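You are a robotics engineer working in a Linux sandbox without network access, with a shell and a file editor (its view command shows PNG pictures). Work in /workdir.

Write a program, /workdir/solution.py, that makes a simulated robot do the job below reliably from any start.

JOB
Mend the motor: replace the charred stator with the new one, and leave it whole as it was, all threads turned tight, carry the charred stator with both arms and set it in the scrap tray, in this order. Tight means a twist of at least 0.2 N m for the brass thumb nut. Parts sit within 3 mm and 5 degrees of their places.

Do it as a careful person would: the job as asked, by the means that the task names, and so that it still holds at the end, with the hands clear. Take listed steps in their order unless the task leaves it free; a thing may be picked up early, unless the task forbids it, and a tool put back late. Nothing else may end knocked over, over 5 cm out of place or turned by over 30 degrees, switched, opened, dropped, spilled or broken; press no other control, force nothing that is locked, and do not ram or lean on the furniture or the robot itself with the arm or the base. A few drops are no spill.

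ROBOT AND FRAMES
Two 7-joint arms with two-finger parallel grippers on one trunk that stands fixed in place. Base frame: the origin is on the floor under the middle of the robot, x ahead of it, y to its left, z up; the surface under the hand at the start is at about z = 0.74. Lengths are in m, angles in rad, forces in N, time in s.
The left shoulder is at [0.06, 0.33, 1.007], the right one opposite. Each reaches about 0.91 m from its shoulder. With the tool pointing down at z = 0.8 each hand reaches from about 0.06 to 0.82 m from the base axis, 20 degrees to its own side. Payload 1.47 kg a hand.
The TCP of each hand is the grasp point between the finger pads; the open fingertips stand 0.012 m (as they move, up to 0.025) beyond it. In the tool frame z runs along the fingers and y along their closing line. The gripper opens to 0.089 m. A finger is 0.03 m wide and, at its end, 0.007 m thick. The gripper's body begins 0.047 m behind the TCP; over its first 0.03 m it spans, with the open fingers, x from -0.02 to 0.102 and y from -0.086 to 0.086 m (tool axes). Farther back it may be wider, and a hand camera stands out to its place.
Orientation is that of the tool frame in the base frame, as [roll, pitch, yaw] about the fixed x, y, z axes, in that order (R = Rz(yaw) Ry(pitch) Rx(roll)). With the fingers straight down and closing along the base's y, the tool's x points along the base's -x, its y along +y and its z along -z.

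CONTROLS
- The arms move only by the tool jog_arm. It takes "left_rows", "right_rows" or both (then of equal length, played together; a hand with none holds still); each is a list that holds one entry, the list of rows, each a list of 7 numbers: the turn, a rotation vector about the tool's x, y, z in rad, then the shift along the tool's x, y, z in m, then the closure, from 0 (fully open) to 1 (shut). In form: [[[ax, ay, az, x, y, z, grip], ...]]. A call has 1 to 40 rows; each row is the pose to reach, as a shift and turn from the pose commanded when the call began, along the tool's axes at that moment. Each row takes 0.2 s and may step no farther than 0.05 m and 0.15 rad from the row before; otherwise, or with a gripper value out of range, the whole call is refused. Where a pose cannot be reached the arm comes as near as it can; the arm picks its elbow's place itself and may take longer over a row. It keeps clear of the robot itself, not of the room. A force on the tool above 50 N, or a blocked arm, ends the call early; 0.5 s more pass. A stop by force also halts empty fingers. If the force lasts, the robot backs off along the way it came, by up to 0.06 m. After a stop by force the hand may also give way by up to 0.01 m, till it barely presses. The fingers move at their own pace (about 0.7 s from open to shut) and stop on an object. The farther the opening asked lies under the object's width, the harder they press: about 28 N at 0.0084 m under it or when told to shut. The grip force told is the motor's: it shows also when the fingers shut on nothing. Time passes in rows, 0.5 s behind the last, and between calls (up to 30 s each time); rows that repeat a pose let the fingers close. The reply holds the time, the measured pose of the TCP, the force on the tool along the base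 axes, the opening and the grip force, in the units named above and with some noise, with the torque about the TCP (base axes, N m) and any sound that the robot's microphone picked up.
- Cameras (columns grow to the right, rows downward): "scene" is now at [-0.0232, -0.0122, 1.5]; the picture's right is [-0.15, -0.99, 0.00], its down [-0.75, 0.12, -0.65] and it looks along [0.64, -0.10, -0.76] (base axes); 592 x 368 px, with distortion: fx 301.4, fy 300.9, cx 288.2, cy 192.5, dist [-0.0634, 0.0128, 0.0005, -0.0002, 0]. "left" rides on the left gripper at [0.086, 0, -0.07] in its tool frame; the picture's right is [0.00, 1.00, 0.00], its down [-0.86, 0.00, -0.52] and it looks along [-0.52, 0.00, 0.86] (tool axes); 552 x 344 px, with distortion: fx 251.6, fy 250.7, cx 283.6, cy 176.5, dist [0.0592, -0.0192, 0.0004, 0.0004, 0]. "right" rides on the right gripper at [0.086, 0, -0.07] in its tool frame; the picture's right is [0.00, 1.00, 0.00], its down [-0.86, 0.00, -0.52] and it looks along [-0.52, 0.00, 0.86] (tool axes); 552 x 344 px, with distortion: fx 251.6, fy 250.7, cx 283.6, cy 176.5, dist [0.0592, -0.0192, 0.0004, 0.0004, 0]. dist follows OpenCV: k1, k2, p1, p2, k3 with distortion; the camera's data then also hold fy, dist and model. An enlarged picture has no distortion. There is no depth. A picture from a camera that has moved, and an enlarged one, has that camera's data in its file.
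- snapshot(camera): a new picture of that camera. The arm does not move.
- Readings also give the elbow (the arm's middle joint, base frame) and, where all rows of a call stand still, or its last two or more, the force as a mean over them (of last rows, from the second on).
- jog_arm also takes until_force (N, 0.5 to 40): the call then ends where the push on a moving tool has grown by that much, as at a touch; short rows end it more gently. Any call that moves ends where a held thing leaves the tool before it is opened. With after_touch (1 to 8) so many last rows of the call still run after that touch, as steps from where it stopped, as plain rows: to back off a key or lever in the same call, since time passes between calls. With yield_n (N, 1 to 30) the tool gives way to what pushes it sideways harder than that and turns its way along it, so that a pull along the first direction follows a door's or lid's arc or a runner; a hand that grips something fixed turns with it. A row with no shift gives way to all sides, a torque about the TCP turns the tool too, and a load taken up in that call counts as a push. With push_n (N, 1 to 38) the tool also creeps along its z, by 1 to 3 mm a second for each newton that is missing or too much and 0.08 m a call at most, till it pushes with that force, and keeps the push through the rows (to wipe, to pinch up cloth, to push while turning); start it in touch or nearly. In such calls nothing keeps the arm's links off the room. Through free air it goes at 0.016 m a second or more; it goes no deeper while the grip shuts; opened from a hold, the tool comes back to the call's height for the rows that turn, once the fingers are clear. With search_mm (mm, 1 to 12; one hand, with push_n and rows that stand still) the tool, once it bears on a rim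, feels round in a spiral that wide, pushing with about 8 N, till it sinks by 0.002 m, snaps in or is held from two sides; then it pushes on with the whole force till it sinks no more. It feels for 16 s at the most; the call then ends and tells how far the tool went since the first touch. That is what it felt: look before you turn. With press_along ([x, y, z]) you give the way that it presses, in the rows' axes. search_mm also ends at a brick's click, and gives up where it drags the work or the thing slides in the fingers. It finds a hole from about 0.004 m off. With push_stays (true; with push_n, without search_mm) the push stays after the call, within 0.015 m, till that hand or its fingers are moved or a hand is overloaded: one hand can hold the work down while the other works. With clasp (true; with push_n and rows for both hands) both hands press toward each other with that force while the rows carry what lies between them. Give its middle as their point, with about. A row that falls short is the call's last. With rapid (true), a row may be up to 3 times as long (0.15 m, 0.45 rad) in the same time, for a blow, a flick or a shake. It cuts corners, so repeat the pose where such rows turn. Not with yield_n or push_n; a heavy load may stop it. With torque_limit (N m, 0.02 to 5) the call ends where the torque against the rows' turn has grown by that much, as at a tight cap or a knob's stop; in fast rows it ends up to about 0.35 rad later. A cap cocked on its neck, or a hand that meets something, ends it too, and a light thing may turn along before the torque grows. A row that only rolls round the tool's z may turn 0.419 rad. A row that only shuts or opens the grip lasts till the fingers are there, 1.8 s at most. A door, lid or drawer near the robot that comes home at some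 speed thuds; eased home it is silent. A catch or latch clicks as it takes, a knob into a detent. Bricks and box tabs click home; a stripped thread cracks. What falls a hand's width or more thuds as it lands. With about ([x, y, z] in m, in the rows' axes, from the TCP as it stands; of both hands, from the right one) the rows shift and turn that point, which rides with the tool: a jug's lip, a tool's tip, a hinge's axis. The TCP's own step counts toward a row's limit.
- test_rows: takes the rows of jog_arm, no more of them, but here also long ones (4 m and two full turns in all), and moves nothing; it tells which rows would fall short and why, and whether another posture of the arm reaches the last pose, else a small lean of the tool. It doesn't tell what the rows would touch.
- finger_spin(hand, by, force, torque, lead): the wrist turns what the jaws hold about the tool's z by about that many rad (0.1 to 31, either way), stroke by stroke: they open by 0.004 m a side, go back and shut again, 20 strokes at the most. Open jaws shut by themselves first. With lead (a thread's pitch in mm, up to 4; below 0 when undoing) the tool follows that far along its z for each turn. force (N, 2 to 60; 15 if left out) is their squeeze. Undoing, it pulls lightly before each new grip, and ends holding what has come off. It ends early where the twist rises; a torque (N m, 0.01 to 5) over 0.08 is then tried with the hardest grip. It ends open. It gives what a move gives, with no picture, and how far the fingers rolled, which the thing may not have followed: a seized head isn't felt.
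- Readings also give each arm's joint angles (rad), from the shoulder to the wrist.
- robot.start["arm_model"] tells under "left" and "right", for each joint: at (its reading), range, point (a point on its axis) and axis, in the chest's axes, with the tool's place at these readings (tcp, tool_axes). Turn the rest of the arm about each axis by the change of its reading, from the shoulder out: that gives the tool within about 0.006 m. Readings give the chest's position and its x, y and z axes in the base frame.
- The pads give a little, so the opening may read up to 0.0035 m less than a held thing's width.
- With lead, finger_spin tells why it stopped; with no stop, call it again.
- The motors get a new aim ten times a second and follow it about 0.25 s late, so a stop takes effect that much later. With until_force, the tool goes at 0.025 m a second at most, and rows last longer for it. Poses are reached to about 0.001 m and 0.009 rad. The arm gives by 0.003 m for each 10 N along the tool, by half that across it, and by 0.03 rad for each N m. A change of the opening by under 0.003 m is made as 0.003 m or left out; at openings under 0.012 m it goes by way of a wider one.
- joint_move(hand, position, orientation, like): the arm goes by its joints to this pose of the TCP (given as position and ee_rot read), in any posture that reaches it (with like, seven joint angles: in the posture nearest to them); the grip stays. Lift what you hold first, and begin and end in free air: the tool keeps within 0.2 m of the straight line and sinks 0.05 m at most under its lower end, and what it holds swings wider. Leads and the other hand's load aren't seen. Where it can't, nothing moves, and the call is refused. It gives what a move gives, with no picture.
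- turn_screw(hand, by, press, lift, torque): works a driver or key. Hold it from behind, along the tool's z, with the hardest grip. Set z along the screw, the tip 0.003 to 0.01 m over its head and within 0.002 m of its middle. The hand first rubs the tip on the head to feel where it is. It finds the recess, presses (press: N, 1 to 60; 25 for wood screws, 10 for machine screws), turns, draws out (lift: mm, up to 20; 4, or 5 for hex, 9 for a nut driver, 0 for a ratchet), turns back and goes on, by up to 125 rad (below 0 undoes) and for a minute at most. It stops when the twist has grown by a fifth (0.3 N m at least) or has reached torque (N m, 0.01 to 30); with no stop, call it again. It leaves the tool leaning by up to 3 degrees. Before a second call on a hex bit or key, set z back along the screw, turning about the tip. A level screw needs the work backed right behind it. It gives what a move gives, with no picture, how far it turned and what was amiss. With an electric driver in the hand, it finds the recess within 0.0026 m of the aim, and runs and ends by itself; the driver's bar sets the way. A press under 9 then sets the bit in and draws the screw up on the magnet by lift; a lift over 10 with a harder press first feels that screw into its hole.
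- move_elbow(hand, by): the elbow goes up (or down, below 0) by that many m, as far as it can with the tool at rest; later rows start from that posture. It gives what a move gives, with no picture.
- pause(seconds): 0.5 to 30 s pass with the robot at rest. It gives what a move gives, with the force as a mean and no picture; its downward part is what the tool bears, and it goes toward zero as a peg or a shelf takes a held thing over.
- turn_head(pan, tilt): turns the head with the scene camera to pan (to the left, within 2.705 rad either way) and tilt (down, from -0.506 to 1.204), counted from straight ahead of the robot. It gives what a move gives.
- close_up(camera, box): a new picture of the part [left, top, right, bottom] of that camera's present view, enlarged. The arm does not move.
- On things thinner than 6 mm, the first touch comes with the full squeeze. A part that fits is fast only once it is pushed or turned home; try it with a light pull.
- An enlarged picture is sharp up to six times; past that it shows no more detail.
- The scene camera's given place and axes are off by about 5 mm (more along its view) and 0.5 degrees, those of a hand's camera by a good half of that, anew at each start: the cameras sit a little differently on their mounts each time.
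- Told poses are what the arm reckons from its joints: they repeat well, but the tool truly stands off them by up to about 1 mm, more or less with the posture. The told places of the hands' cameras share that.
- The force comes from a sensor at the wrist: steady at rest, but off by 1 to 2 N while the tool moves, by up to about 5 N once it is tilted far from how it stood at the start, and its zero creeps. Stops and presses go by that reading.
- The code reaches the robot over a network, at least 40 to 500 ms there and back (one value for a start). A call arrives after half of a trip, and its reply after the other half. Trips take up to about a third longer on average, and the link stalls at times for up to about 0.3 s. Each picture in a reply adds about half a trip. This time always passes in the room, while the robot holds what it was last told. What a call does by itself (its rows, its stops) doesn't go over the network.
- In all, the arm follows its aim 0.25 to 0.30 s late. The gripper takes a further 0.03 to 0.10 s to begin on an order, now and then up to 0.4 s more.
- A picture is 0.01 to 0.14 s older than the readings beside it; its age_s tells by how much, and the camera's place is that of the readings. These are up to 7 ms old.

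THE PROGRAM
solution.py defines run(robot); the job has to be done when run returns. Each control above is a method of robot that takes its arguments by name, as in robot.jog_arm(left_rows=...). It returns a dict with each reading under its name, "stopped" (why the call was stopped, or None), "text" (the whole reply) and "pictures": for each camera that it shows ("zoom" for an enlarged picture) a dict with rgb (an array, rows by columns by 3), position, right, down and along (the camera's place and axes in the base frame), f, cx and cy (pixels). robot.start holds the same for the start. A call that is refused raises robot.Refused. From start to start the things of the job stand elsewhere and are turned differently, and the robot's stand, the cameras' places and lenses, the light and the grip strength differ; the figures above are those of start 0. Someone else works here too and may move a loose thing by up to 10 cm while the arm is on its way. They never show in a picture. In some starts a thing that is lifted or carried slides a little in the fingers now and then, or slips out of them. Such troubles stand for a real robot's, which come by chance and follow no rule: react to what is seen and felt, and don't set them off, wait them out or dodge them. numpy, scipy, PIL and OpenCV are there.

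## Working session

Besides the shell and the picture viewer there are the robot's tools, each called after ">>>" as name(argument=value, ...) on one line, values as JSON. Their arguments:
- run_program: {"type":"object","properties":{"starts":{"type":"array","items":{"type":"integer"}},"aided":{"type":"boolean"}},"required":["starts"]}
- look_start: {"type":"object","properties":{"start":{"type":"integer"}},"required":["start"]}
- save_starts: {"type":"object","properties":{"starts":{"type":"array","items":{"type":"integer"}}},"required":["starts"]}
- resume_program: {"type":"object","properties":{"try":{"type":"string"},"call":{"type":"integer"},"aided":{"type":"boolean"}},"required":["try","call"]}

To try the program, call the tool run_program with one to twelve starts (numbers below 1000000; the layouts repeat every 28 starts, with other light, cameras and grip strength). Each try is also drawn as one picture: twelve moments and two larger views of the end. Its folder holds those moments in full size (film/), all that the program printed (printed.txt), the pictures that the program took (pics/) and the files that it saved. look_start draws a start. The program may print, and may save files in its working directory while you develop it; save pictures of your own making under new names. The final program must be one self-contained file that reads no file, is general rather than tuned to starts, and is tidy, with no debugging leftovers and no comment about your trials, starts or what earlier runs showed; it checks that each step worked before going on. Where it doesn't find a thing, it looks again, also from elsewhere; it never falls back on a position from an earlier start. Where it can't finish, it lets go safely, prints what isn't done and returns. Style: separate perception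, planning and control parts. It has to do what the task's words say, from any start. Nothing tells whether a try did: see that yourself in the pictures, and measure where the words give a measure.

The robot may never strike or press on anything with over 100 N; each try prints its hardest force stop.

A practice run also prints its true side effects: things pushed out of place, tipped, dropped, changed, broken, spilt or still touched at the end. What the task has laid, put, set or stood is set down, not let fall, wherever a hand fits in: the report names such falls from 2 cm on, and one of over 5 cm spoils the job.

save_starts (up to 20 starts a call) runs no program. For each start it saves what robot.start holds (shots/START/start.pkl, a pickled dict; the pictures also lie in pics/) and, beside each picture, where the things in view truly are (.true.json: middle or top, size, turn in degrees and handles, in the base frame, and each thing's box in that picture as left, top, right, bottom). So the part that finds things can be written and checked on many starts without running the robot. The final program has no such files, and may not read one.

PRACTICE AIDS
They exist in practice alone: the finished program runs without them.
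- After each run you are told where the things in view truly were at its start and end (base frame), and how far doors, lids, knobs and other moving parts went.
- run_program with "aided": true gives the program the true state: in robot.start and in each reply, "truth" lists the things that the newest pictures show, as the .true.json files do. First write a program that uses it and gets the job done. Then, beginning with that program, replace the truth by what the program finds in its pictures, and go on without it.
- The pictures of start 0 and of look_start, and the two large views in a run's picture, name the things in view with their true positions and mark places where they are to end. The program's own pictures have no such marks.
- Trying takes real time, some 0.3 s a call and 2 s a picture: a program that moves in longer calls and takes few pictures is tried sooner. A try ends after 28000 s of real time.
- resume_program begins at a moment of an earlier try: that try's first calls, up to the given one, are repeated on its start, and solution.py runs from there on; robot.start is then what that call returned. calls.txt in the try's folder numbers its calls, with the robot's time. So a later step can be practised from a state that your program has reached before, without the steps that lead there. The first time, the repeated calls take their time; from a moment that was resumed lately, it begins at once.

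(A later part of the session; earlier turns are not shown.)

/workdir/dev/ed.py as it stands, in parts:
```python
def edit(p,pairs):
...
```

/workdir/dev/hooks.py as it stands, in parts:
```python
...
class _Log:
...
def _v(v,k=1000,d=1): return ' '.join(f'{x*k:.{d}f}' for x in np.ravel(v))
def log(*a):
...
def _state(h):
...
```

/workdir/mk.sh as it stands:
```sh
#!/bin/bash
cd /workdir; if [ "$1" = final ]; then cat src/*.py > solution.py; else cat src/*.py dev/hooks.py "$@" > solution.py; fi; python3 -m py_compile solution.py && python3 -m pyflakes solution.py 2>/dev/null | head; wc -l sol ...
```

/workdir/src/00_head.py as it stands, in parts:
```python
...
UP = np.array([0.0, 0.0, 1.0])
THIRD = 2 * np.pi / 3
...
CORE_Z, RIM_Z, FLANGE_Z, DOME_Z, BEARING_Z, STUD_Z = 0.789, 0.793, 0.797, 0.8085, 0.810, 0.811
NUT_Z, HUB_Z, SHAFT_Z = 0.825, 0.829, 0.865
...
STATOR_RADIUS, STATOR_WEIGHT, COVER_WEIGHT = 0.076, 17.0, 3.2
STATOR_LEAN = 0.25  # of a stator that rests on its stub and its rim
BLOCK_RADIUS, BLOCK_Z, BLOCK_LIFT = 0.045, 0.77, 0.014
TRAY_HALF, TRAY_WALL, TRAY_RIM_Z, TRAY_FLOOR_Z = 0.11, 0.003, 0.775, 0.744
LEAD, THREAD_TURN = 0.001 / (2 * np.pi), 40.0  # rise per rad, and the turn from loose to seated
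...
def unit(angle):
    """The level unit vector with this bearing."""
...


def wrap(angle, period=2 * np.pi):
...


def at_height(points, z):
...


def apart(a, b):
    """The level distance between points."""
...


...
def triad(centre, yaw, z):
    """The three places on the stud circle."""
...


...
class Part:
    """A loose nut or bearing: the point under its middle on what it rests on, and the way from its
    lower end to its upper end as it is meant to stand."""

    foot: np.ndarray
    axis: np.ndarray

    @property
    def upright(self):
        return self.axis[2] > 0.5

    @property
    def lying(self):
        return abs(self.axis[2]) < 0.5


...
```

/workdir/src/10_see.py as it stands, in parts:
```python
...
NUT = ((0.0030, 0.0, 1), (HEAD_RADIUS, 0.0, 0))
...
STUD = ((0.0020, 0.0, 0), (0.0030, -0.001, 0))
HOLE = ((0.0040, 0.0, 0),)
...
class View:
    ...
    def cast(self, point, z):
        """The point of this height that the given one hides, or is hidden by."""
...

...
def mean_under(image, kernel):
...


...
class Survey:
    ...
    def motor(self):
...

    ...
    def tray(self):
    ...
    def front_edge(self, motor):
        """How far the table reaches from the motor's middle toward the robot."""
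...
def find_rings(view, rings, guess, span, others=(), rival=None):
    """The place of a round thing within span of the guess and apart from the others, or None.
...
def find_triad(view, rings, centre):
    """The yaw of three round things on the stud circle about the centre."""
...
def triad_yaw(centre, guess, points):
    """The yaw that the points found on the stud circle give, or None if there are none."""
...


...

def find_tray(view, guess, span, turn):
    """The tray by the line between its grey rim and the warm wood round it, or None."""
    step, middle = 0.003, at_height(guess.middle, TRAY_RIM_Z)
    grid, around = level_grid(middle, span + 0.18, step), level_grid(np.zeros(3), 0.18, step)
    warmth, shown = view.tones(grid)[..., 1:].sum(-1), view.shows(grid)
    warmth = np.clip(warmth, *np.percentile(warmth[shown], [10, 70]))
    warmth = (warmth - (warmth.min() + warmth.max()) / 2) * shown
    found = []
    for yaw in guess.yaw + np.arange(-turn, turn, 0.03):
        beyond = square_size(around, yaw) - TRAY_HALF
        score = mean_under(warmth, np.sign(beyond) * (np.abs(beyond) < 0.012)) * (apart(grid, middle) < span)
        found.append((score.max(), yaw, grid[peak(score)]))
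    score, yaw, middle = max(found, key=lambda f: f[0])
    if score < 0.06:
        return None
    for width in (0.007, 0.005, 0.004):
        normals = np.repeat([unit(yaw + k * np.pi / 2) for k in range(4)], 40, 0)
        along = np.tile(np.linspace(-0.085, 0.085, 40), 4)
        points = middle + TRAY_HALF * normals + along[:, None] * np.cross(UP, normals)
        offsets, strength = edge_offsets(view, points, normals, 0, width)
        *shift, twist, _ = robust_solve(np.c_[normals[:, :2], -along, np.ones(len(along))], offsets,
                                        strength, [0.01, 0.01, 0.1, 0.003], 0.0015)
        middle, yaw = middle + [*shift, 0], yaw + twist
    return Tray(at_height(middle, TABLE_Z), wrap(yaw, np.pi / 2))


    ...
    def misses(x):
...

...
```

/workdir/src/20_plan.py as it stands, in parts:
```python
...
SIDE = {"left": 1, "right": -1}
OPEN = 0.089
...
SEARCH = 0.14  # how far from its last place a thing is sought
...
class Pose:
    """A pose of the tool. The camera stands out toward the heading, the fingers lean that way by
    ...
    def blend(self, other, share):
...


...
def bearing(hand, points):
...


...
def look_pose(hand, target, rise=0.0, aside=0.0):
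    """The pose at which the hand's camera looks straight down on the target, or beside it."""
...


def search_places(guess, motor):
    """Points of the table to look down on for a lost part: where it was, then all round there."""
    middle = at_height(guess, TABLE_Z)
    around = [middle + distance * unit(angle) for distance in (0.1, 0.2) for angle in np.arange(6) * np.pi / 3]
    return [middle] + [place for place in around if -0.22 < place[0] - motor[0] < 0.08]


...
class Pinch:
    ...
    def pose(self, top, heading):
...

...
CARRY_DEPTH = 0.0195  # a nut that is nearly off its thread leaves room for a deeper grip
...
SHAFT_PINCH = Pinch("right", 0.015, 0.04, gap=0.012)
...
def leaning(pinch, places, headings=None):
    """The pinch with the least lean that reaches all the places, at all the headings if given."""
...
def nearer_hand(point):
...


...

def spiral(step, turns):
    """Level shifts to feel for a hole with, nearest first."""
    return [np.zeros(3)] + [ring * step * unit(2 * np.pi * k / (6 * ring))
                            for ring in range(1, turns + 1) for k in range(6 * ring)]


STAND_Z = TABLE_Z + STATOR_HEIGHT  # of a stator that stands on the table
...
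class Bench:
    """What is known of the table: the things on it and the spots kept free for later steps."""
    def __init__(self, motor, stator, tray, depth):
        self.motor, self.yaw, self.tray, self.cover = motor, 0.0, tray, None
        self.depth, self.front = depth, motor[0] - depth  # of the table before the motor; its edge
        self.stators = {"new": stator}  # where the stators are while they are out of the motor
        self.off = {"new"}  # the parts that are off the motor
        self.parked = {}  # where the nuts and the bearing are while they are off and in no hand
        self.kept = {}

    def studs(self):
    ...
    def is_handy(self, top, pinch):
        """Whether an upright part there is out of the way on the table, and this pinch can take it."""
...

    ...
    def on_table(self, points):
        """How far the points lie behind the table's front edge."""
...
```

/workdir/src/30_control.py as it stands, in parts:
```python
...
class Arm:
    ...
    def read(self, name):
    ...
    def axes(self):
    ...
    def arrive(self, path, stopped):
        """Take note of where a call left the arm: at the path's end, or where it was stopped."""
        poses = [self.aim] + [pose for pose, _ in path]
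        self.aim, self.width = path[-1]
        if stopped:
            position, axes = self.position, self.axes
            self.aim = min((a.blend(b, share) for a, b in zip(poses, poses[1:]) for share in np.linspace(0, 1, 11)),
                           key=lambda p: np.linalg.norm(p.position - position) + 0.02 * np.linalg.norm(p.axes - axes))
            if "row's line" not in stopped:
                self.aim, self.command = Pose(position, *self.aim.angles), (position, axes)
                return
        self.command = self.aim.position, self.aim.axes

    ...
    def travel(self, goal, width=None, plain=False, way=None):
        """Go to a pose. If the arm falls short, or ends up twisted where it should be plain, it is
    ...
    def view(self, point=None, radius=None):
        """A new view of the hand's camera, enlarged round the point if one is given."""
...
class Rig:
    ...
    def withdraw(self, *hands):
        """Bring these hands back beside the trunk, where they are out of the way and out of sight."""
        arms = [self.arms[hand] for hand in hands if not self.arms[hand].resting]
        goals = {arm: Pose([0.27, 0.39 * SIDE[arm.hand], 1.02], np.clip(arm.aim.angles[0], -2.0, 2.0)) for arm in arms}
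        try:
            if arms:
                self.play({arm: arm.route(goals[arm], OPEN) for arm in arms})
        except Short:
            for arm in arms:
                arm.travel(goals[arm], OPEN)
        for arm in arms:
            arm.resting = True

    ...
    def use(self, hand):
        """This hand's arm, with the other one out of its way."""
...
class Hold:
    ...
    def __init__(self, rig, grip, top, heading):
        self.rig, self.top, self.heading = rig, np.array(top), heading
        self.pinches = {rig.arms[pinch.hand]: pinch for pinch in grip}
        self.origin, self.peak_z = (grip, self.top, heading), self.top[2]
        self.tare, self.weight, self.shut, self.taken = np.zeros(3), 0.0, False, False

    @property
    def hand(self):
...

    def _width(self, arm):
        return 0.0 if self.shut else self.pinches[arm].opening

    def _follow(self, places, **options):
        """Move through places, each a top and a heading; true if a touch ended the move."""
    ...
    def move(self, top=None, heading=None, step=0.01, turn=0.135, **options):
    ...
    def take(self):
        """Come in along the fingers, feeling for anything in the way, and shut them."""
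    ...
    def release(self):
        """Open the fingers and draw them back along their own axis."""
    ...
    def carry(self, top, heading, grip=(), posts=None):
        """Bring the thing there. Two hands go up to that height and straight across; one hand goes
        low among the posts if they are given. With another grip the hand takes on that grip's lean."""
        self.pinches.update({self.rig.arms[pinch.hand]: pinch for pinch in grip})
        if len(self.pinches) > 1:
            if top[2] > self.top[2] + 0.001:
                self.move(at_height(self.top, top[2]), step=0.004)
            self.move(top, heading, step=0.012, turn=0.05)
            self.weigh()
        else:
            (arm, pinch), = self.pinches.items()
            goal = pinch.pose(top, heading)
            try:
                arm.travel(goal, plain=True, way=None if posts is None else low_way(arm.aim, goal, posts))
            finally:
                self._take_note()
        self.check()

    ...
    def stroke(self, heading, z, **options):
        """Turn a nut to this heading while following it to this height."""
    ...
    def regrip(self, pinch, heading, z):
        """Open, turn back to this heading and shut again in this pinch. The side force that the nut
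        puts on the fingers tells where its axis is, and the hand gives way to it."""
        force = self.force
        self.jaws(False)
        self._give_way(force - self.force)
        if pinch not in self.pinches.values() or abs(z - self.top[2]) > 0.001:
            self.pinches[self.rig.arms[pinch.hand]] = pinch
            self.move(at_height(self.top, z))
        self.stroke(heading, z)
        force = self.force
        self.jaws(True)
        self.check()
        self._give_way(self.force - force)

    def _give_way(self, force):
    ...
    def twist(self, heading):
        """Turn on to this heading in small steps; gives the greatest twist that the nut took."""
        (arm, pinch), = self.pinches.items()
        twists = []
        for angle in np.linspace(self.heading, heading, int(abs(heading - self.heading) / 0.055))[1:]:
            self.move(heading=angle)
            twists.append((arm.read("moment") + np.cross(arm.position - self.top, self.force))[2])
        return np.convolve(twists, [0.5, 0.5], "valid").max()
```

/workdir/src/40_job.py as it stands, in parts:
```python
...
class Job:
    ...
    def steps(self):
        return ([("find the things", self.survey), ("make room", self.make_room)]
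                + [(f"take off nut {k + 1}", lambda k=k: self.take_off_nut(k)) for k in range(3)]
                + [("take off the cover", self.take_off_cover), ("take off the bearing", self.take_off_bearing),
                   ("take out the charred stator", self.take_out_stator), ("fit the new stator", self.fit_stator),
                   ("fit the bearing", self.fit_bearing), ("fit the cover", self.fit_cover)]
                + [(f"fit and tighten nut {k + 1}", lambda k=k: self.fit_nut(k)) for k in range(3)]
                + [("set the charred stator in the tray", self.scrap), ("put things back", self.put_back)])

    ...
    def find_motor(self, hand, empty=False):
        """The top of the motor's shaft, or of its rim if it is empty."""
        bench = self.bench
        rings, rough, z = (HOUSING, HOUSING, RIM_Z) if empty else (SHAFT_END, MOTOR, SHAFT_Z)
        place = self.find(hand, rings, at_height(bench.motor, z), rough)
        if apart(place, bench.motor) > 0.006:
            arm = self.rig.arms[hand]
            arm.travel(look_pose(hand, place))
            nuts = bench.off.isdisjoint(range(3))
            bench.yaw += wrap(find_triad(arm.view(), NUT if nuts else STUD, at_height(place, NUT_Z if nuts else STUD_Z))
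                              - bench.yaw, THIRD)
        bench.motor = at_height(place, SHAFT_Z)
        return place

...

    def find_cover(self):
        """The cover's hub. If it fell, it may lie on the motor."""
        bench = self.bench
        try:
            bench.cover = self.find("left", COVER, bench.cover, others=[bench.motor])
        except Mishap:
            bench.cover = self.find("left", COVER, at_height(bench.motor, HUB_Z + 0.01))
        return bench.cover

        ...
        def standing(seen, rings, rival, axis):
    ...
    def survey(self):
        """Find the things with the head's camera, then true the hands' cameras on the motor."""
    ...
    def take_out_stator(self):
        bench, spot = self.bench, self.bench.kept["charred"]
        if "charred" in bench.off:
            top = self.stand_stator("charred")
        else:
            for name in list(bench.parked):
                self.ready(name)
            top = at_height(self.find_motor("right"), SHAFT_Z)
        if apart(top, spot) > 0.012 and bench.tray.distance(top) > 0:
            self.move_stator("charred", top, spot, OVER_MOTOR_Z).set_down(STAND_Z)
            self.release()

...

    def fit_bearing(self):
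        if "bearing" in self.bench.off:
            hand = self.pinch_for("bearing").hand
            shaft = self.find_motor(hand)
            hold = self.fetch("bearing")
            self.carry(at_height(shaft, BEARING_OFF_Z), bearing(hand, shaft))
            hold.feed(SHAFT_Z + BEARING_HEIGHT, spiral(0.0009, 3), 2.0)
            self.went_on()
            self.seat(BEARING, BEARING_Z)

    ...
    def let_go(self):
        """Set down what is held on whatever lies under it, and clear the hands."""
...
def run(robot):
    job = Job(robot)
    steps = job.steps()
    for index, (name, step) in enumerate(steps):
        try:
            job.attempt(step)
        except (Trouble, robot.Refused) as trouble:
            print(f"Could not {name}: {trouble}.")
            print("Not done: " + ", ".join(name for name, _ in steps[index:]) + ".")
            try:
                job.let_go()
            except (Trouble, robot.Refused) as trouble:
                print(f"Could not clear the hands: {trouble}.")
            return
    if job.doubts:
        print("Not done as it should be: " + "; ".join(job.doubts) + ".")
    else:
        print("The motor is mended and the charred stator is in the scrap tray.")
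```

```bash
cd /workdir && for d in runs/033_start* runs/034_start*; do echo "${d##*/} $(grep -m1 -E '\] take ' $d/log.txt | grep -oE ' g [0-9]+' | head -1) $(grep -m1 true_camera $d/log.txt | grep -oE 'motor [-0-9. ]+')"; done; cat dev/g4.py | head -30
```

```text
033_start10  g 24 motor 704.7 -179.5 865.0 
033_start12  g 23 motor 604.3 20.0 865.0 
033_start13  g 28 motor 656.4 -129.2 865.0 
033_start14  g 26 motor 653.8 -30.0 865.0 
033_start2  g 28 motor 654.5 -129.2 865.0 
033_start29  g 29 motor 653.8 -28.5 865.0 
033_start31  g 25 motor 705.4 -129.7 865.0 
033_start33  g 18 motor 655.7 -79.3 865.0 
033_start39  g 26 motor 655.6 -130.4 865.0 
033_start43  g 25 motor 705.8 -180.3 865.0 
033_start52  g 28 motor 705.8 -179.4 865.0 
033_start9  g 27 motor 705.4 -130.3 865.0 
034_start12  g 23 motor 604.3 20.0 865.0 
034_start29  g 28 motor 653.7 -28.4 865.0 
034_start33  g 18 motor 655.7 -79.2 865.0 
034_start7  g 18 motor 705.2 -29.7 865.0 
# tightening truth with weak grips; toppling a stator and standing it up
def _yaws(job,p):
    T=[t for t in _Log.truth if 'centre' in t]
    n=min([t for t in T if 'nut' in t['name']],key=lambda t:apart(t['centre'],p)); c=[t for t in T if 'cover' in t['name']]
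    return f"yaw {n['yaw']} cover {c[0]['yaw'] if c else None}"
def ONLY(job,S):
    def tight(index):
        pinch,last,first=plan_strokes(job.bench.studs()[index]); middle=(first+last)/2
        p=job.find_on_circle(pinch.hand,NUT,index,NUT_Z,0.01); hold=job.take((pinch,),p,middle); arm=job.rig.arms[pinch.hand]
        Y=lambda s:(job.rig.stand([arm],1),log('Y',index,f'lean {pinch.lean:.2f}',s,_yaws(job,p),'g',arm.read('grip_force')))
        def rapid(n,turn=0.41):
            for _ in range(n):
                hold.regrip(pinch,min(first,middle+.85),NUT_Z); hold.move(at_height(hold.top,NUT_Z),max(last,middle-.85),turn=turn,rapid=True)
        def slow():
            hold.regrip(pinch,middle+.5,NUT_Z); return hold.twist(middle-.5)
        if index==2 and not pinch.lean:
            for tq in (0.4,0.4,1.5):
                r=job.rig.robot.finger_spin(hand=pinch.hand,by=3,torque=tq,force=60,lead=1.0); job.rig.reply=r
                log('spin',r['text'].split('\n')[-1][:150],[ (k,v) for k,v in r.items() if 'twist' in k or 'roll' in k or 'spin' in k or k=='stopped']); log('Y',index,'spin',tq,_yaws(job,p))
            arm.command=(arm.position,arm.axes); arm.aim=Pose(arm.position,np.arctan2(arm.axes[0,1],-arm.axes[1,1])); job.hold=None; arm.width=0.04
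            job.rig.play({arm:arm.line(arm.aim.backed(.06),.012,.04)}); return
        Y(f'slow {slow():.3f}'); Y(f'slow {slow():.3f}'); rapid(2); Y('rapid2'); rapid(4); Y('rapid6'); Y(f'slow {slow():.3f}')
        if not pinch.lean:
            try: rapid(3,0.85); Y('fast.85'); rapid(3,1.2); Y('fast1.2')
            except job.rig.robot.Refused as e: log('Y refused',e)
        job.release()
    def topple():
        b=job.bench; rng=np.random.default_rng(int(b.motor[0]*1e7)); spot=b.kept['charred']
        job.move_stator('new',job.stage_stator(),spot,OVER_MOTOR_Z).set_down(STAND_Z); job.release()
        b.stators['charred']=b.stators.pop('new'); b.off.add('charred')
```

```bash
cd /workdir && cat > dev/g5.py <<'E'
# can one hand turn the stator in the motor by its shaft?
def ONLY(job,S):
    def Y(s):
        T={t['name']:t for t in _Log.truth if 'centre' in t}
        log('Y',s,[(n[:7],T[n]['yaw'],T[n]['centre']) for n in ('charred stator','maroon motor housing') if n in T])
    def turn():
        hand=nearer_hand(job.bench.motor)
        for lift,by in ((0,.5),(.002,-.5),(.004,.5),(.008,-.5),(0,-.2),(.004,.2)):
            top=at_height(job.find_motor(hand),SHAFT_Z); Y(f'before {lift} {by}')
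            a=bearing(hand,top)
            pinch=leaning(replace(SHAFT_PINCH,hand=hand,depth=.022),[top],[a-.3,a+.3])
            h=job.take((pinch,),top,a-by/2)
            h.move(top+lift*UP,a+by/2,turn=.06); log('Y state',f'lean {pinch.lean:.2f}',_state(h),_v(job.rig.arms[hand].read('moment'),1,2))
            job.release()
        job.find_motor(hand); Y('end')
    return [S[0],('turn',turn)]
E
./mk.sh dev/g5.py
```

```text
2151 solution.py
```

>>> run_program(starts=[33,7,10], aided=true)

```text
start 33: the program ran to its end; ended at 208 s after 143 calls; force stops 0; side effects: none; picture: runs/035_start33/film.png
truly, at the start (base frame, m): new stator middle [0.556, -0.325, 0.814], turned -100.0 degrees; maroon top cover middle [0.655, -0.08, 0.811], turned -90.0 degrees; brass thumb nut middle [0.743, -0.08, 0.811], turned -90.0 degrees; brass thumb nut middle [0.611, -0.004, 0.811], turned -90.0 degrees; brass thumb nut middle [0.611, -0.156, 0.811], turned -90.0 degrees; charred stator middle [0.655, -0.08, 0.805], turned -90.0 degrees; scrap top [0.739, 0.293, 0.744], turned -104.0 degrees; round stator block middle [0.556, -0.325, 0.755], turned -100.0 degrees; maroon motor housing middle [0.655, -0.08, 0.775], turned -90.0 degrees; scrap tray middle [0.739, 0.293, 0.757], turned -104.0 degrees
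truly, at the end (base frame, m): new stator middle [0.556, -0.325, 0.814], turned -100.0 degrees; top ball bearing middle [0.655, -0.08, 0.804], turned -96.0 degrees; maroon top cover middle [0.655, -0.08, 0.811], turned -90.0 degrees; brass thumb nut middle [0.743, -0.08, 0.811], turned -90.0 degrees; brass thumb nut middle [0.611, -0.004, 0.811], turned -90.0 degrees; brass thumb nut middle [0.611, -0.156, 0.811], turned -90.0 degrees; charred stator middle [0.655, -0.08, 0.805], turned -96.0 degrees; scrap top [0.739, 0.293, 0.744], turned -104.0 degrees; maroon motor housing middle [0.655, -0.08, 0.775], turned -90.0 degrees; motor leaflet middle [0.877, -0.158, 0.873], turned -89.0 degrees; scrap tray middle [0.739, 0.293, 0.757], turned -104.0 degrees
The motor is mended and the charred stator is in the scrap tray.

start 7: the program ran to its end; ended at 212 s after 145 calls; force stops 0; side effects: none; picture: runs/035_start7/film.png
truly, at the start (base frame, m): new stator middle [0.648, -0.247, 0.814], turned -73.0 degrees; maroon top cover middle [0.705, -0.03, 0.811], turned -90.0 degrees; brass thumb nut middle [0.793, -0.03, 0.811], turned -90.0 degrees; brass thumb nut middle [0.661, 0.046, 0.811], turned -90.0 degrees; brass thumb nut middle [0.661, -0.106, 0.811], turned -90.0 degrees; charred stator middle [0.705, -0.03, 0.805], turned -90.0 degrees; scrap top [0.734, 0.317, 0.744], turned -103.0 degrees; round stator block middle [0.648, -0.247, 0.755], turned -73.0 degrees; maroon motor housing middle [0.705, -0.03, 0.775], turned -90.0 degrees
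truly, at the end (base frame, m): new stator middle [0.648, -0.247, 0.814], turned -73.0 degrees; top ball bearing middle [0.705, -0.03, 0.804], turned -95.0 degrees; maroon top cover middle [0.705, -0.03, 0.811], turned -90.0 degrees; brass thumb nut middle [0.793, -0.03, 0.811], turned -90.0 degrees; brass thumb nut middle [0.661, 0.046, 0.811], turned -90.0 degrees; brass thumb nut middle [0.661, -0.106, 0.811], turned -90.0 degrees; charred stator middle [0.705, -0.03, 0.805], turned -95.0 degrees; scrap top [0.734, 0.317, 0.744], turned -103.0 degrees; maroon motor housing middle [0.705, -0.03, 0.775], turned -90.0 degrees; motor leaflet middle [0.927, -0.161, 0.873], turned -90.0 degrees; scrap tray middle [0.734, 0.317, 0.757], turned -103.0 degrees
The motor is mended and the charred stator is in the scrap tray.

start 10: the program ran to its end; ended at 222 s after 148 calls; force stops 0; side effects: none; picture: runs/035_start10/film.png
truly, at the start (base frame, m): new stator middle [0.707, -0.435, 0.814], turned -106.0 degrees; maroon top cover middle [0.705, -0.18, 0.811], turned -90.0 degrees; brass thumb nut middle [0.793, -0.18, 0.811], turned -90.0 degrees; brass thumb nut middle [0.661, -0.104, 0.811], turned -90.0 degrees; brass thumb nut middle [0.661, -0.256, 0.811], turned -90.0 degrees; charred stator middle [0.705, -0.18, 0.805], turned -90.0 degrees; scrap top [0.792, 0.249, 0.744], turned -63.0 degrees; maroon motor housing middle [0.705, -0.18, 0.775], turned -90.0 degrees
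truly, at the end (base frame, m): new stator middle [0.707, -0.435, 0.814], turned -106.0 degrees; top ball bearing middle [0.705, -0.18, 0.804], turned -106.0 degrees; maroon top cover middle [0.705, -0.18, 0.811], turned -90.0 degrees; brass thumb nut middle [0.793, -0.18, 0.811], turned -90.0 degrees; brass thumb nut middle [0.661, -0.104, 0.811], turned -90.0 degrees; brass thumb nut middle [0.661, -0.256, 0.811], turned -90.0 degrees; charred stator middle [0.705, -0.18, 0.805], turned -106.0 degrees; scrap top [0.792, 0.249, 0.744], turned -63.0 degrees; maroon motor housing middle [0.705, -0.18, 0.775], turned -90.0 degrees; motor leaflet middle [0.921, -0.324, 0.873], turned -90.0 degrees; round stator block middle [0.707, -0.435, 0.755], turned -106.0 degrees; drying oven timer dial middle [0.572, 0.609, 1.066], turned to 0.0 degrees (shut 0.0, open 270.0)
truly, parts that move: drying oven timer dial turns from 0 (shut) to 270 (open) degrees: 0 at the start, 0 to 0 on the way, 0 at the end
The motor is mended and the charred stator is in the scrap tray.
```

```bash
cd /workdir && for d in runs/035_start*; do echo $d; grep -E '\] Y ' $d/log.txt | sed -e 's/^[^ ]* [^ ]* Y //' -e "s/('maroon ', /(/; s/('charred', //" | awk '/^state/{print "    ",$2,$3,$(NF-2),$(NF-1),$NF,"F",$11,$12,$13; next}{print}' | cut -c1-110; done
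```

```text
runs/035_start10
before 0 0.5 [-90.0, [0.705, -0.18, 0.805]), (-90.0, [0.705, -0.18, 0.775])]
     lean 0.00 -0.06 0.07 -0.10 F -0.4 1.1 -0.0
before 0.002 -0.5 [-76.0, [0.705, -0.18, 0.805]), (-90.0, [0.705, -0.18, 0.775])]
     lean 0.00 -0.12 0.02 0.07 F 0.8 -0.3 -2.8
before 0.004 0.5 [-99.0, [0.705, -0.18, 0.805]), (-90.0, [0.705, -0.18, 0.775])]
     lean 0.00 -0.06 0.01 -0.04 F 0.8 1.1 -9.8
before 0.008 -0.5 [-76.0, [0.705, -0.18, 0.805]), (-90.0, [0.705, -0.18, 0.775])]
     lean 0.00 -0.04 0.02 0.00 F 0.0 0.4 -15.2
before 0 -0.2 [-102.0, [0.705, -0.18, 0.805]), (-90.0, [0.705, -0.18, 0.775])]
     lean 0.00 -0.08 0.01 0.06 F 0.0 0.6 0.2
before 0.004 0.2 [-113.0, [0.705, -0.18, 0.805]), (-90.0, [0.705, -0.18, 0.775])]
     lean 0.00 -0.09 0.04 -0.05 F -1.9 0.8 -7.5
end [-106.0, [0.705, -0.18, 0.805]), (-90.0, [0.705, -0.18, 0.775])]
runs/035_start33
before 0 0.5 [-90.0, [0.655, -0.08, 0.805]), (-90.0, [0.655, -0.08, 0.775])]
     lean 0.00 0.03 -0.01 -0.06 F 0.1 0.5 0.3
before 0.002 -0.5 [-77.0, [0.655, -0.08, 0.805]), (-90.0, [0.655, -0.08, 0.775])]
     lean 0.00 -0.03 0.05 0.04 F 0.8 0.5 -2.3
before 0.004 0.5 [-91.0, [0.655, -0.08, 0.805]), (-90.0, [0.655, -0.08, 0.775])]
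     lean 0.00 0.01 0.09 -0.07 F -2.2 1.0 -5.6
before 0.008 -0.5 [-68.0, [0.655, -0.08, 0.805]), (-90.0, [0.655, -0.08, 0.775])]
     lean 0.00 0.02 0.04 0.01 F -0.3 0.9 -11.5
before 0 -0.2 [-92.0, [0.655, -0.08, 0.805]), (-90.0, [0.655, -0.08, 0.775])]
     lean 0.00 0.02 0.00 0.10 F -0.2 0.7 -0.0
before 0.004 0.2 [-98.0, [0.655, -0.08, 0.805]), (-90.0, [0.655, -0.08, 0.775])]
     lean 0.00 0.06 0.04 -0.03 F -0.3 0.8 -8.3
end [-96.0, [0.655, -0.08, 0.805]), (-90.0, [0.655, -0.08, 0.775])]
runs/035_start7
before 0 0.5 [-90.0, [0.705, -0.03, 0.805]), (-90.0, [0.705, -0.03, 0.775])]
     lean 0.10 0.03 0.02 -0.10 F -0.2 3.0 0.0
before 0.002 -0.5 [-75.0, [0.705, -0.03, 0.805]), (-90.0, [0.705, -0.03, 0.775])]
     lean 0.10 -0.09 0.00 0.08 F 0.8 0.3 -3.5
before 0.004 0.5 [-88.0, [0.705, -0.03, 0.805]), (-90.0, [0.705, -0.03, 0.775])]
     lean 0.10 0.00 0.05 -0.04 F 0.8 0.8 -8.1
before 0.008 -0.5 [-66.0, [0.705, -0.03, 0.805]), (-90.0, [0.705, -0.03, 0.775])]
     lean 0.10 0.04 0.01 0.02 F 0.3 1.1 -13.7
before 0 -0.2 [-90.0, [0.705, -0.03, 0.805]), (-90.0, [0.705, -0.03, 0.775])]
     lean 0.10 -0.07 0.04 0.10 F -0.3 0.1 0.2
before 0.004 0.2 [-99.0, [0.705, -0.03, 0.805]), (-90.0, [0.705, -0.03, 0.775])]
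     lean 0.10 -0.01 0.09 -0.06 F -1.4 1.8 -6.7
end [-95.0, [0.705, -0.03, 0.805]), (-90.0, [0.705, -0.03, 0.775])]
```

```bash
cd /workdir && cp -r src src_ctx7a && python3 - <<'E'
exec(open('dev/ed.py').read())
edit('src/10_see.py',[
('def find_tray(view, guess, span, turn):','''def stator_face(view, top):
    """The edges on a stator's end plate, unrolled: a row for each radius, a column for each degree."""
    rays = np.array([unit(angle) for angle in np.radians(np.arange(360))])
    tones = view.tones(top - PLATE_DEPTH * UP + np.arange(0.014, 0.04, 0.0004)[:, None, None] * rays)
    edges = np.linalg.norm(np.gradient(cv2.GaussianBlur(tones, (0, 0), 1.0), axis=(0, 1)), axis=(0, 3))
    edges = cv2.GaussianBlur(edges / (edges + 2 * np.median(edges) + 1e-6), (0, 0), 1.5)
    edges -= edges.mean(1, keepdims=True)
    return edges / np.linalg.norm(edges)


def turn_between(face, model):
    """The turn that makes a stator's face like the model, or None if no turn does."""
    match = np.fft.irfft((np.fft.rfft(model) * np.conj(np.fft.rfft(face))).sum(0))
    return wrap(np.radians(np.argmax(match))) if match.max() > 0.4 else None


def find_tray(view, guess, span, turn):'''),
])
edit('src/00_head.py',[
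('STATOR_LEAN = 0.25 ','PLATE_DEPTH = 0.076  # of a stator\'s upper end plate under the top of its shaft\nSTATOR_LEAN = 0.25 '),
])
edit('src/20_plan.py',[
('def spiral(step, turns):','''def plan_turning(top, turn):
    """The pinch that turns a stator in the motor, and the headings at which its stroke begins and
    ends. The stroke is longer than the turn by what the pads give."""
    hand = nearer_hand(top)
    half = np.clip(1.05 * turn + 0.05 * np.sign(turn), -1.4, 1.4) / 2
    first, last = bearing(hand, top) - half, bearing(hand, top) + half
    return leaning(replace(SHAFT_PINCH, hand=hand, depth=0.028), [top], [first, last]), first, last


def spiral(step, turns):'''),
('''        self.kept = {}
''','''        self.kept = {}  # the spots kept free for the two stators
        self.face = None  # of the charred stator as it stood in the motor
'''),
])
edit('src/30_control.py',[
('''        self.tare, self.weight, self.shut, self.taken = np.zeros(3), 0.0, False, False
''','''        self.tare, self.weight, self.shut, self.taken = np.zeros(3), 0.0, False, False
        self.idle_moments = []  # what the sensor told while the fingers were open
'''),
('''    def _width(self, arm):
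''','''    @property
    def moment(self):
        """The moment on the hands about the thing's upright axis."""
        arm = self.rig.arms[self.hand]
        return (arm.read("moment") + np.cross(arm.position - self.top, self.force))[2]

    def _width(self, arm):
'''),
('''        self._give_way(force - self.force)
''','''        self._give_way(force - self.force)
        self.idle_moments.append(self.moment)
'''),
('''        self.stroke(heading, z)
        force = self.force
''','''        self.stroke(heading, z)
        self.idle_moments.append(self.moment)
        force = self.force
'''),
(('''        (arm, pinch), = self.pinches.items()
        twists = []''','''        return np.convolve(twists'''),'''        twists = []
        for angle in np.linspace(self.heading, heading, int(abs(heading - self.heading) / 0.055))[1:]:
            self.move(heading=angle)
            twists.append(self.moment - np.mean(self.idle_moments[-24:]))
'''),
])
edit('src/40_job.py',[
('''                   ("fit the bearing", self.fit_bearing), ("fit the cover", self.fit_cover)]''',
'''                   ("turn it as the old one stood", self.turn_stator),
                   ("fit the bearing", self.fit_bearing), ("fit the cover", self.fit_cover)]'''),
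('''    def find_cover(self):''','''    def look_at_face(self, rise=0.0):
        """The face of the stator that is in the open motor."""
        arm = self.rig.use(nearer_hand(self.bench.motor))
        top = at_height(self.find_motor(arm.hand), SHAFT_Z)
        arm.travel(look_pose(arm.hand, top, rise), OPEN)
        return stator_face(arm.view(top - PLATE_DEPTH * UP, 0.045), top)

    def find_cover(self):'''),
('''            top = at_height(self.find_motor("right"), SHAFT_Z)
        if apart(top, spot)''','''            face, top = self.look_at_face(), bench.motor
            bench.face = face if bench.face is None else bench.face
        if apart(top, spot)'''),
('''    def fit_bearing(self):''','''    def turn_stator(self):
        """Turn the new stator till its leads stand as those of the charred one did. The hand takes
        part of its weight for that."""
        for count in range(7):
            turn = turn_between(self.look_at_face(0.02 * (count % 2)), self.bench.face)
            if turn is not None and abs(turn) < 0.04:
                return
            if turn is not None and count < 6:
                top = self.bench.motor
                pinch, first, last = plan_turning(top, turn)
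                hold = self.take((pinch,), top, first)
                hold.move(top + 0.004 * UP, step=0.002)
                hold.move(top + 0.006 * UP, last, turn=0.06)
                self.release()
        self.doubts.append("the new stator may not be turned as the charred one was")

    def fit_bearing(self):'''),
])
E
cat >> dev/hooks.py <<'E'
_tb=turn_between
def turn_between(face,model):
    o=_tb(face,model); m=np.fft.irfft((np.fft.rfft(model)*np.conj(np.fft.rfft(face))).sum(0)); k=np.argmax(m)
    log('FACE',None if o is None else round(np.degrees(o)),f'{m[k]:.2f} {max(m[i] for i in range(360) if abs(wrap(i-k,360))>15):.2f}',[t['yaw'] for t in _Log.truth if t['name']=='new stator']); return o
E
grep -n "look_at_face\|bench.motor = " src/40_job.py; ./mk.sh
```

```text
94:        bench.motor = at_height(place, SHAFT_Z)
114:    def look_at_face(self, rise=0.0):
431:            face, top = self.look_at_face(), bench.motor
474:            turn = turn_between(self.look_at_face(0.02 * (count % 2)), self.bench.face)
2199 solution.py
```

```bash
cd /workdir && awk 'length>116{print FILENAME":"FNR": "$0}' src/*.py | cut -c1-170; python3 - <<'E'
import ast,re,glob
s=''.join(open(f).read() for f in sorted(glob.glob('/workdir/src/*.py')))
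t=ast.parse(s)
names=set()
for n in ast.walk(t):
    if isinstance(n,(ast.FunctionDef,ast.ClassDef)): names.add(n.name)
for n in t.body:
    if isinstance(n,ast.Assign):
        for x in ast.walk(n):
            if isinstance(x,ast.Name) and isinstance(x.ctx,ast.Store): names.add(x.id)
print('unused',[n for n in names if len(re.findall(r'\b'+n+r'\b',s))<2])
E
```

```text
src/10_see.py:178:             total = total + mean_under(field, band * wave)[pad:-pad, pad:-pad] * np.abs(band * wave).sum() / band.sum()
src/10_see.py:268:     allowed = np.all([apart(grid, guess) < span] + [apart(grid, view.cast(other, z)) > 0.022 for other in others], 0)
src/20_plan.py:407:         return np.array([[*top, radius] for top, radius in posts if all(apart(top, place) > 0.01 for place in without)])
src/20_plan.py:504:         worth = np.minimum(gap, 0.038) + 0.2 * np.minimum(self.on_table(spots), 0.08) - 0.03 * apart(spots, self.motor)
src/30_control.py:72:                            key=lambda p: np.linalg.norm(p.position - position) + 0.02 * np.linalg.norm(p.axes - axes))
src/30_control.py:170:             short = "out of reach" in self.reply["text"] and any(arm.misses(part[-1][0]) for arm, part in parts.items())
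src/30_control.py:201:         goals = {arm: Pose([0.27, 0.39 * SIDE[arm.hand], 1.02], np.clip(arm.aim.angles[0], -2.0, 2.0)) for arm in arms}
src/30_control.py:267:         return self._follow([(self.top + k / count * (top - self.top), self.heading + k / count * (heading - self.heading))
src/30_control.py:288:         return [self.shut and abs(arm.read("gripper_width") - pinch.width) < 0.0045 for arm, pinch in self.pinches.items()]
src/30_control.py:385:             self.pinches = {arm: replace(pinch, depth=pinch.depth + z - self.top[2]) for arm, pinch in self.pinches.items()}
src/40_job.py:92:             bench.yaw += wrap(find_triad(arm.view(), NUT if nuts else STUD, at_height(place, NUT_Z if nuts else STUD_Z))
src/40_job.py:159:                         yield standing(find_rings(view, kind[0], at_height(middle, z + height), SEARCH, others), *kind)
src/40_job.py:259:             if part.upright and len(self.failed_picks) < 2 and (count > 3 or bench.is_handy(bench.parked[name], pinch)):
src/40_job.py:321:                 wall = at_height(tray.middle + (TRAY_HALF - TRAY_WALL / 2) * tray.axes[axis] * (2 * axis - 1), TRAY_RIM_Z)
src/40_job.py:344:         self.bench = Bench(at_height(motor, SHAFT_Z), at_height(stator, STAND_Z + BLOCK_LIFT), tray, survey.front_edge(motor))
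src/40_job.py:387:             hold.regrip(replace(pinch, depth=CARRY_DEPTH) if turned > THREAD_TURN - 7 else pinch, first, hold.top[2])
src/40_job.py:500:         yaw = triad_yaw(flange, yaw, [find_rings(view, HOLE, hole, 0.003) for hole in triad(flange, yaw, flange[2])])
unused ['run']
```

```bash
cd /workdir && python3 - <<'E'
exec(open('dev/ed.py').read())
edit('src/10_see.py',[
('''            total = total + mean_under(field, band * wave)[pad:-pad, pad:-pad] * np.abs(band * wave).sum() / band.sum()
''','''            kernel = band * wave
            total = total + mean_under(field, kernel)[pad:-pad, pad:-pad] * np.abs(kernel).sum() / band.sum()
'''),
('''    allowed = np.all([apart(grid, guess) < span] + [apart(grid, view.cast(other, z)) > 0.022 for other in others], 0)
''','''    allowed = apart(grid, guess) < span
    for other in others:
        allowed &= apart(grid, view.cast(other, z)) > 0.022
'''),
])
edit('src/20_plan.py',[
('''        return np.array([[*top, radius] for top, radius in posts if all(apart(top, place) > 0.01 for place in without)])
''','''        return np.array([[*top, radius] for top, radius in posts
                         if all(apart(top, place) > 0.01 for place in without)])
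'''),
('''        worth = np.minimum(gap, 0.038) + 0.2 * np.minimum(self.on_table(spots), 0.08) - 0.03 * apart(spots, self.motor)
''','''        worth = np.minimum(gap, 0.038) + 0.2 * np.minimum(self.on_table(spots), 0.08)
        worth -= 0.03 * apart(spots, self.motor)
'''),
])
edit('src/30_control.py',[
('''            self.aim = min((a.blend(b, share) for a, b in zip(poses, poses[1:]) for share in np.linspace(0, 1, 11)),
                           key=lambda p: np.linalg.norm(p.position - position) + 0.02 * np.linalg.norm(p.axes - axes))
''','''            passed = [a.blend(b, share) for a, b in zip(poses, poses[1:]) for share in np.linspace(0, 1, 11)]
            self.aim = min(passed, key=lambda pose: np.linalg.norm(pose.position - position)
                           + 0.02 * np.linalg.norm(pose.axes - axes))
'''),
('''            short = "out of reach" in self.reply["text"] and any(arm.misses(part[-1][0]) for arm, part in parts.items())
''','''            missed = any(arm.misses(part[-1][0]) for arm, part in parts.items())
            short = missed and "out of reach" in self.reply["text"]
'''),
('''        goals = {arm: Pose([0.27, 0.39 * SIDE[arm.hand], 1.02], np.clip(arm.aim.angles[0], -2.0, 2.0)) for arm in arms}
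''','''        goals = {arm: rest_pose(arm.hand, arm.aim.angles[0]) for arm in arms}
'''),
('''        return self._follow([(self.top + k / count * (top - self.top), self.heading + k / count * (heading - self.heading))
                             for k in range(1, count + 1)], **options)
''','''        places = zip(np.linspace(self.top, top, count + 1), np.linspace(self.heading, heading, count + 1))
        return self._follow(list(places)[1:], **options)
'''),
('''        return [self.shut and abs(arm.read("gripper_width") - pinch.width) < 0.0045 for arm, pinch in self.pinches.items()]
''','''        return [self.shut and abs(arm.read("gripper_width") - pinch.width) < 0.0045
                for arm, pinch in self.pinches.items()]
'''),
('''            self.pinches = {arm: replace(pinch, depth=pinch.depth + z - self.top[2]) for arm, pinch in self.pinches.items()}
''','''            slid = self.top[2] - z
            self.pinches = {arm: replace(pinch, depth=pinch.depth - slid) for arm, pinch in self.pinches.items()}
'''),
])
edit('src/20_plan.py',[
('''def search_places(guess, motor):''','''def rest_pose(hand, heading):
    """A pose beside the trunk, where the hand is out of the way and out of sight."""
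    return Pose([0.27, 0.39 * SIDE[hand], 1.02], np.clip(heading, -2.0, 2.0))


def search_places(guess, motor):'''),
])
edit('src/30_control.py',[
('''        """Bring these hands back beside the trunk, where they are out of the way and out of sight."""''','''        """Bring these hands to rest beside the trunk."""'''),
])
edit('src/40_job.py',[
('''            nuts = bench.off.isdisjoint(range(3))
            bench.yaw += wrap(find_triad(arm.view(), NUT if nuts else STUD, at_height(place, NUT_Z if nuts else STUD_Z))
                              - bench.yaw, THIRD)
''','''            marks, height = (NUT, NUT_Z) if bench.off.isdisjoint(range(3)) else (STUD, STUD_Z)
            bench.yaw += wrap(find_triad(arm.view(), marks, at_height(place, height)) - bench.yaw, THIRD)
'''),
('''                        yield standing(find_rings(view, kind[0], at_height(middle, z + height), SEARCH, others), *kind)
''','''                        seen = find_rings(view, kind[0], at_height(middle, z + height), SEARCH, others)
                        yield standing(seen, *kind)
'''),
('''            if part.upright and len(self.failed_picks) < 2 and (count > 3 or bench.is_handy(bench.parked[name], pinch)):
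''','''            handy = count > 3 or bench.is_handy(bench.parked[name], pinch)
            if part.upright and handy and len(self.failed_picks) < 2:
'''),
('''                wall = at_height(tray.middle + (TRAY_HALF - TRAY_WALL / 2) * tray.axes[axis] * (2 * axis - 1), TRAY_RIM_Z)
''','''                outward = tray.axes[axis] * (2 * axis - 1)
                wall = at_height(tray.middle + (TRAY_HALF - TRAY_WALL / 2) * outward, TRAY_RIM_Z)
'''),
('''        self.bench = Bench(at_height(motor, SHAFT_Z), at_height(stator, STAND_Z + BLOCK_LIFT), tray, survey.front_edge(motor))
''','''        self.bench = Bench(at_height(motor, SHAFT_Z), at_height(stator, STAND_Z + BLOCK_LIFT), tray,
                           survey.front_edge(motor))
'''),
('''            hold.regrip(replace(pinch, depth=CARRY_DEPTH) if turned > THREAD_TURN - 7 else pinch, first, hold.top[2])
''','''            depth = CARRY_DEPTH if turned > THREAD_TURN - 7 else pinch.depth
            hold.regrip(replace(pinch, depth=depth), first, hold.top[2])
'''),
('''        yaw = triad_yaw(flange, yaw, [find_rings(view, HOLE, hole, 0.003) for hole in triad(flange, yaw, flange[2])])
''','''        holes = [find_rings(view, HOLE, hole, 0.003) for hole in triad(flange, yaw, flange[2])]
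        yaw = triad_yaw(flange, yaw, holes)
'''),
(('''        except (Trouble, robot.Refused) as trouble:
            print(f"Could not {name}''','''            return
    if job.doubts'''),'''        except Exception as trouble:  # whatever went wrong, the hands have to let go
            print(f"Could not {name}: {trouble}.")
            print("Not done: " + ", ".join(name for name, _ in steps[index:]) + ".")
            try:
                job.let_go()
            except (Trouble, robot.Refused) as trouble:
                print(f"Could not clear the hands: {trouble}.")
'''),
])
E
python3 - <<'E'
exec(open('/workdir/dev/ed.py').read())
edit('/workdir/dev/hooks.py',[('''            f()
''','''            try: f()
            except (Trouble,self.rig.robot.Refused): raise
            except Exception: log(traceback.format_exc()); raise
''')])
E
awk 'length>116{print FILENAME":"FNR}' src/*.py; tail -22 src/40_job.py; ./mk.sh
```

```text
            self.let_down()
        self.rig.withdraw(*SIDE)


def run(robot):
    job = Job(robot)
    steps = job.steps()
    for index, (name, step) in enumerate(steps):
        try:
            job.attempt(step)
        except Exception as trouble:  # whatever went wrong, the hands have to let go
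            print(f"Could not {name}: {trouble}.")
            print("Not done: " + ", ".join(name for name, _ in steps[index:]) + ".")
            try:
                job.let_go()
            except (Trouble, robot.Refused) as trouble:
                print(f"Could not clear the hands: {trouble}.")
            return
    if job.doubts:
        print("Not done as it should be: " + "; ".join(job.doubts) + ".")
    else:
        print("The motor is mended and the charred stator is in the scrap tray.")
2220 solution.py
```

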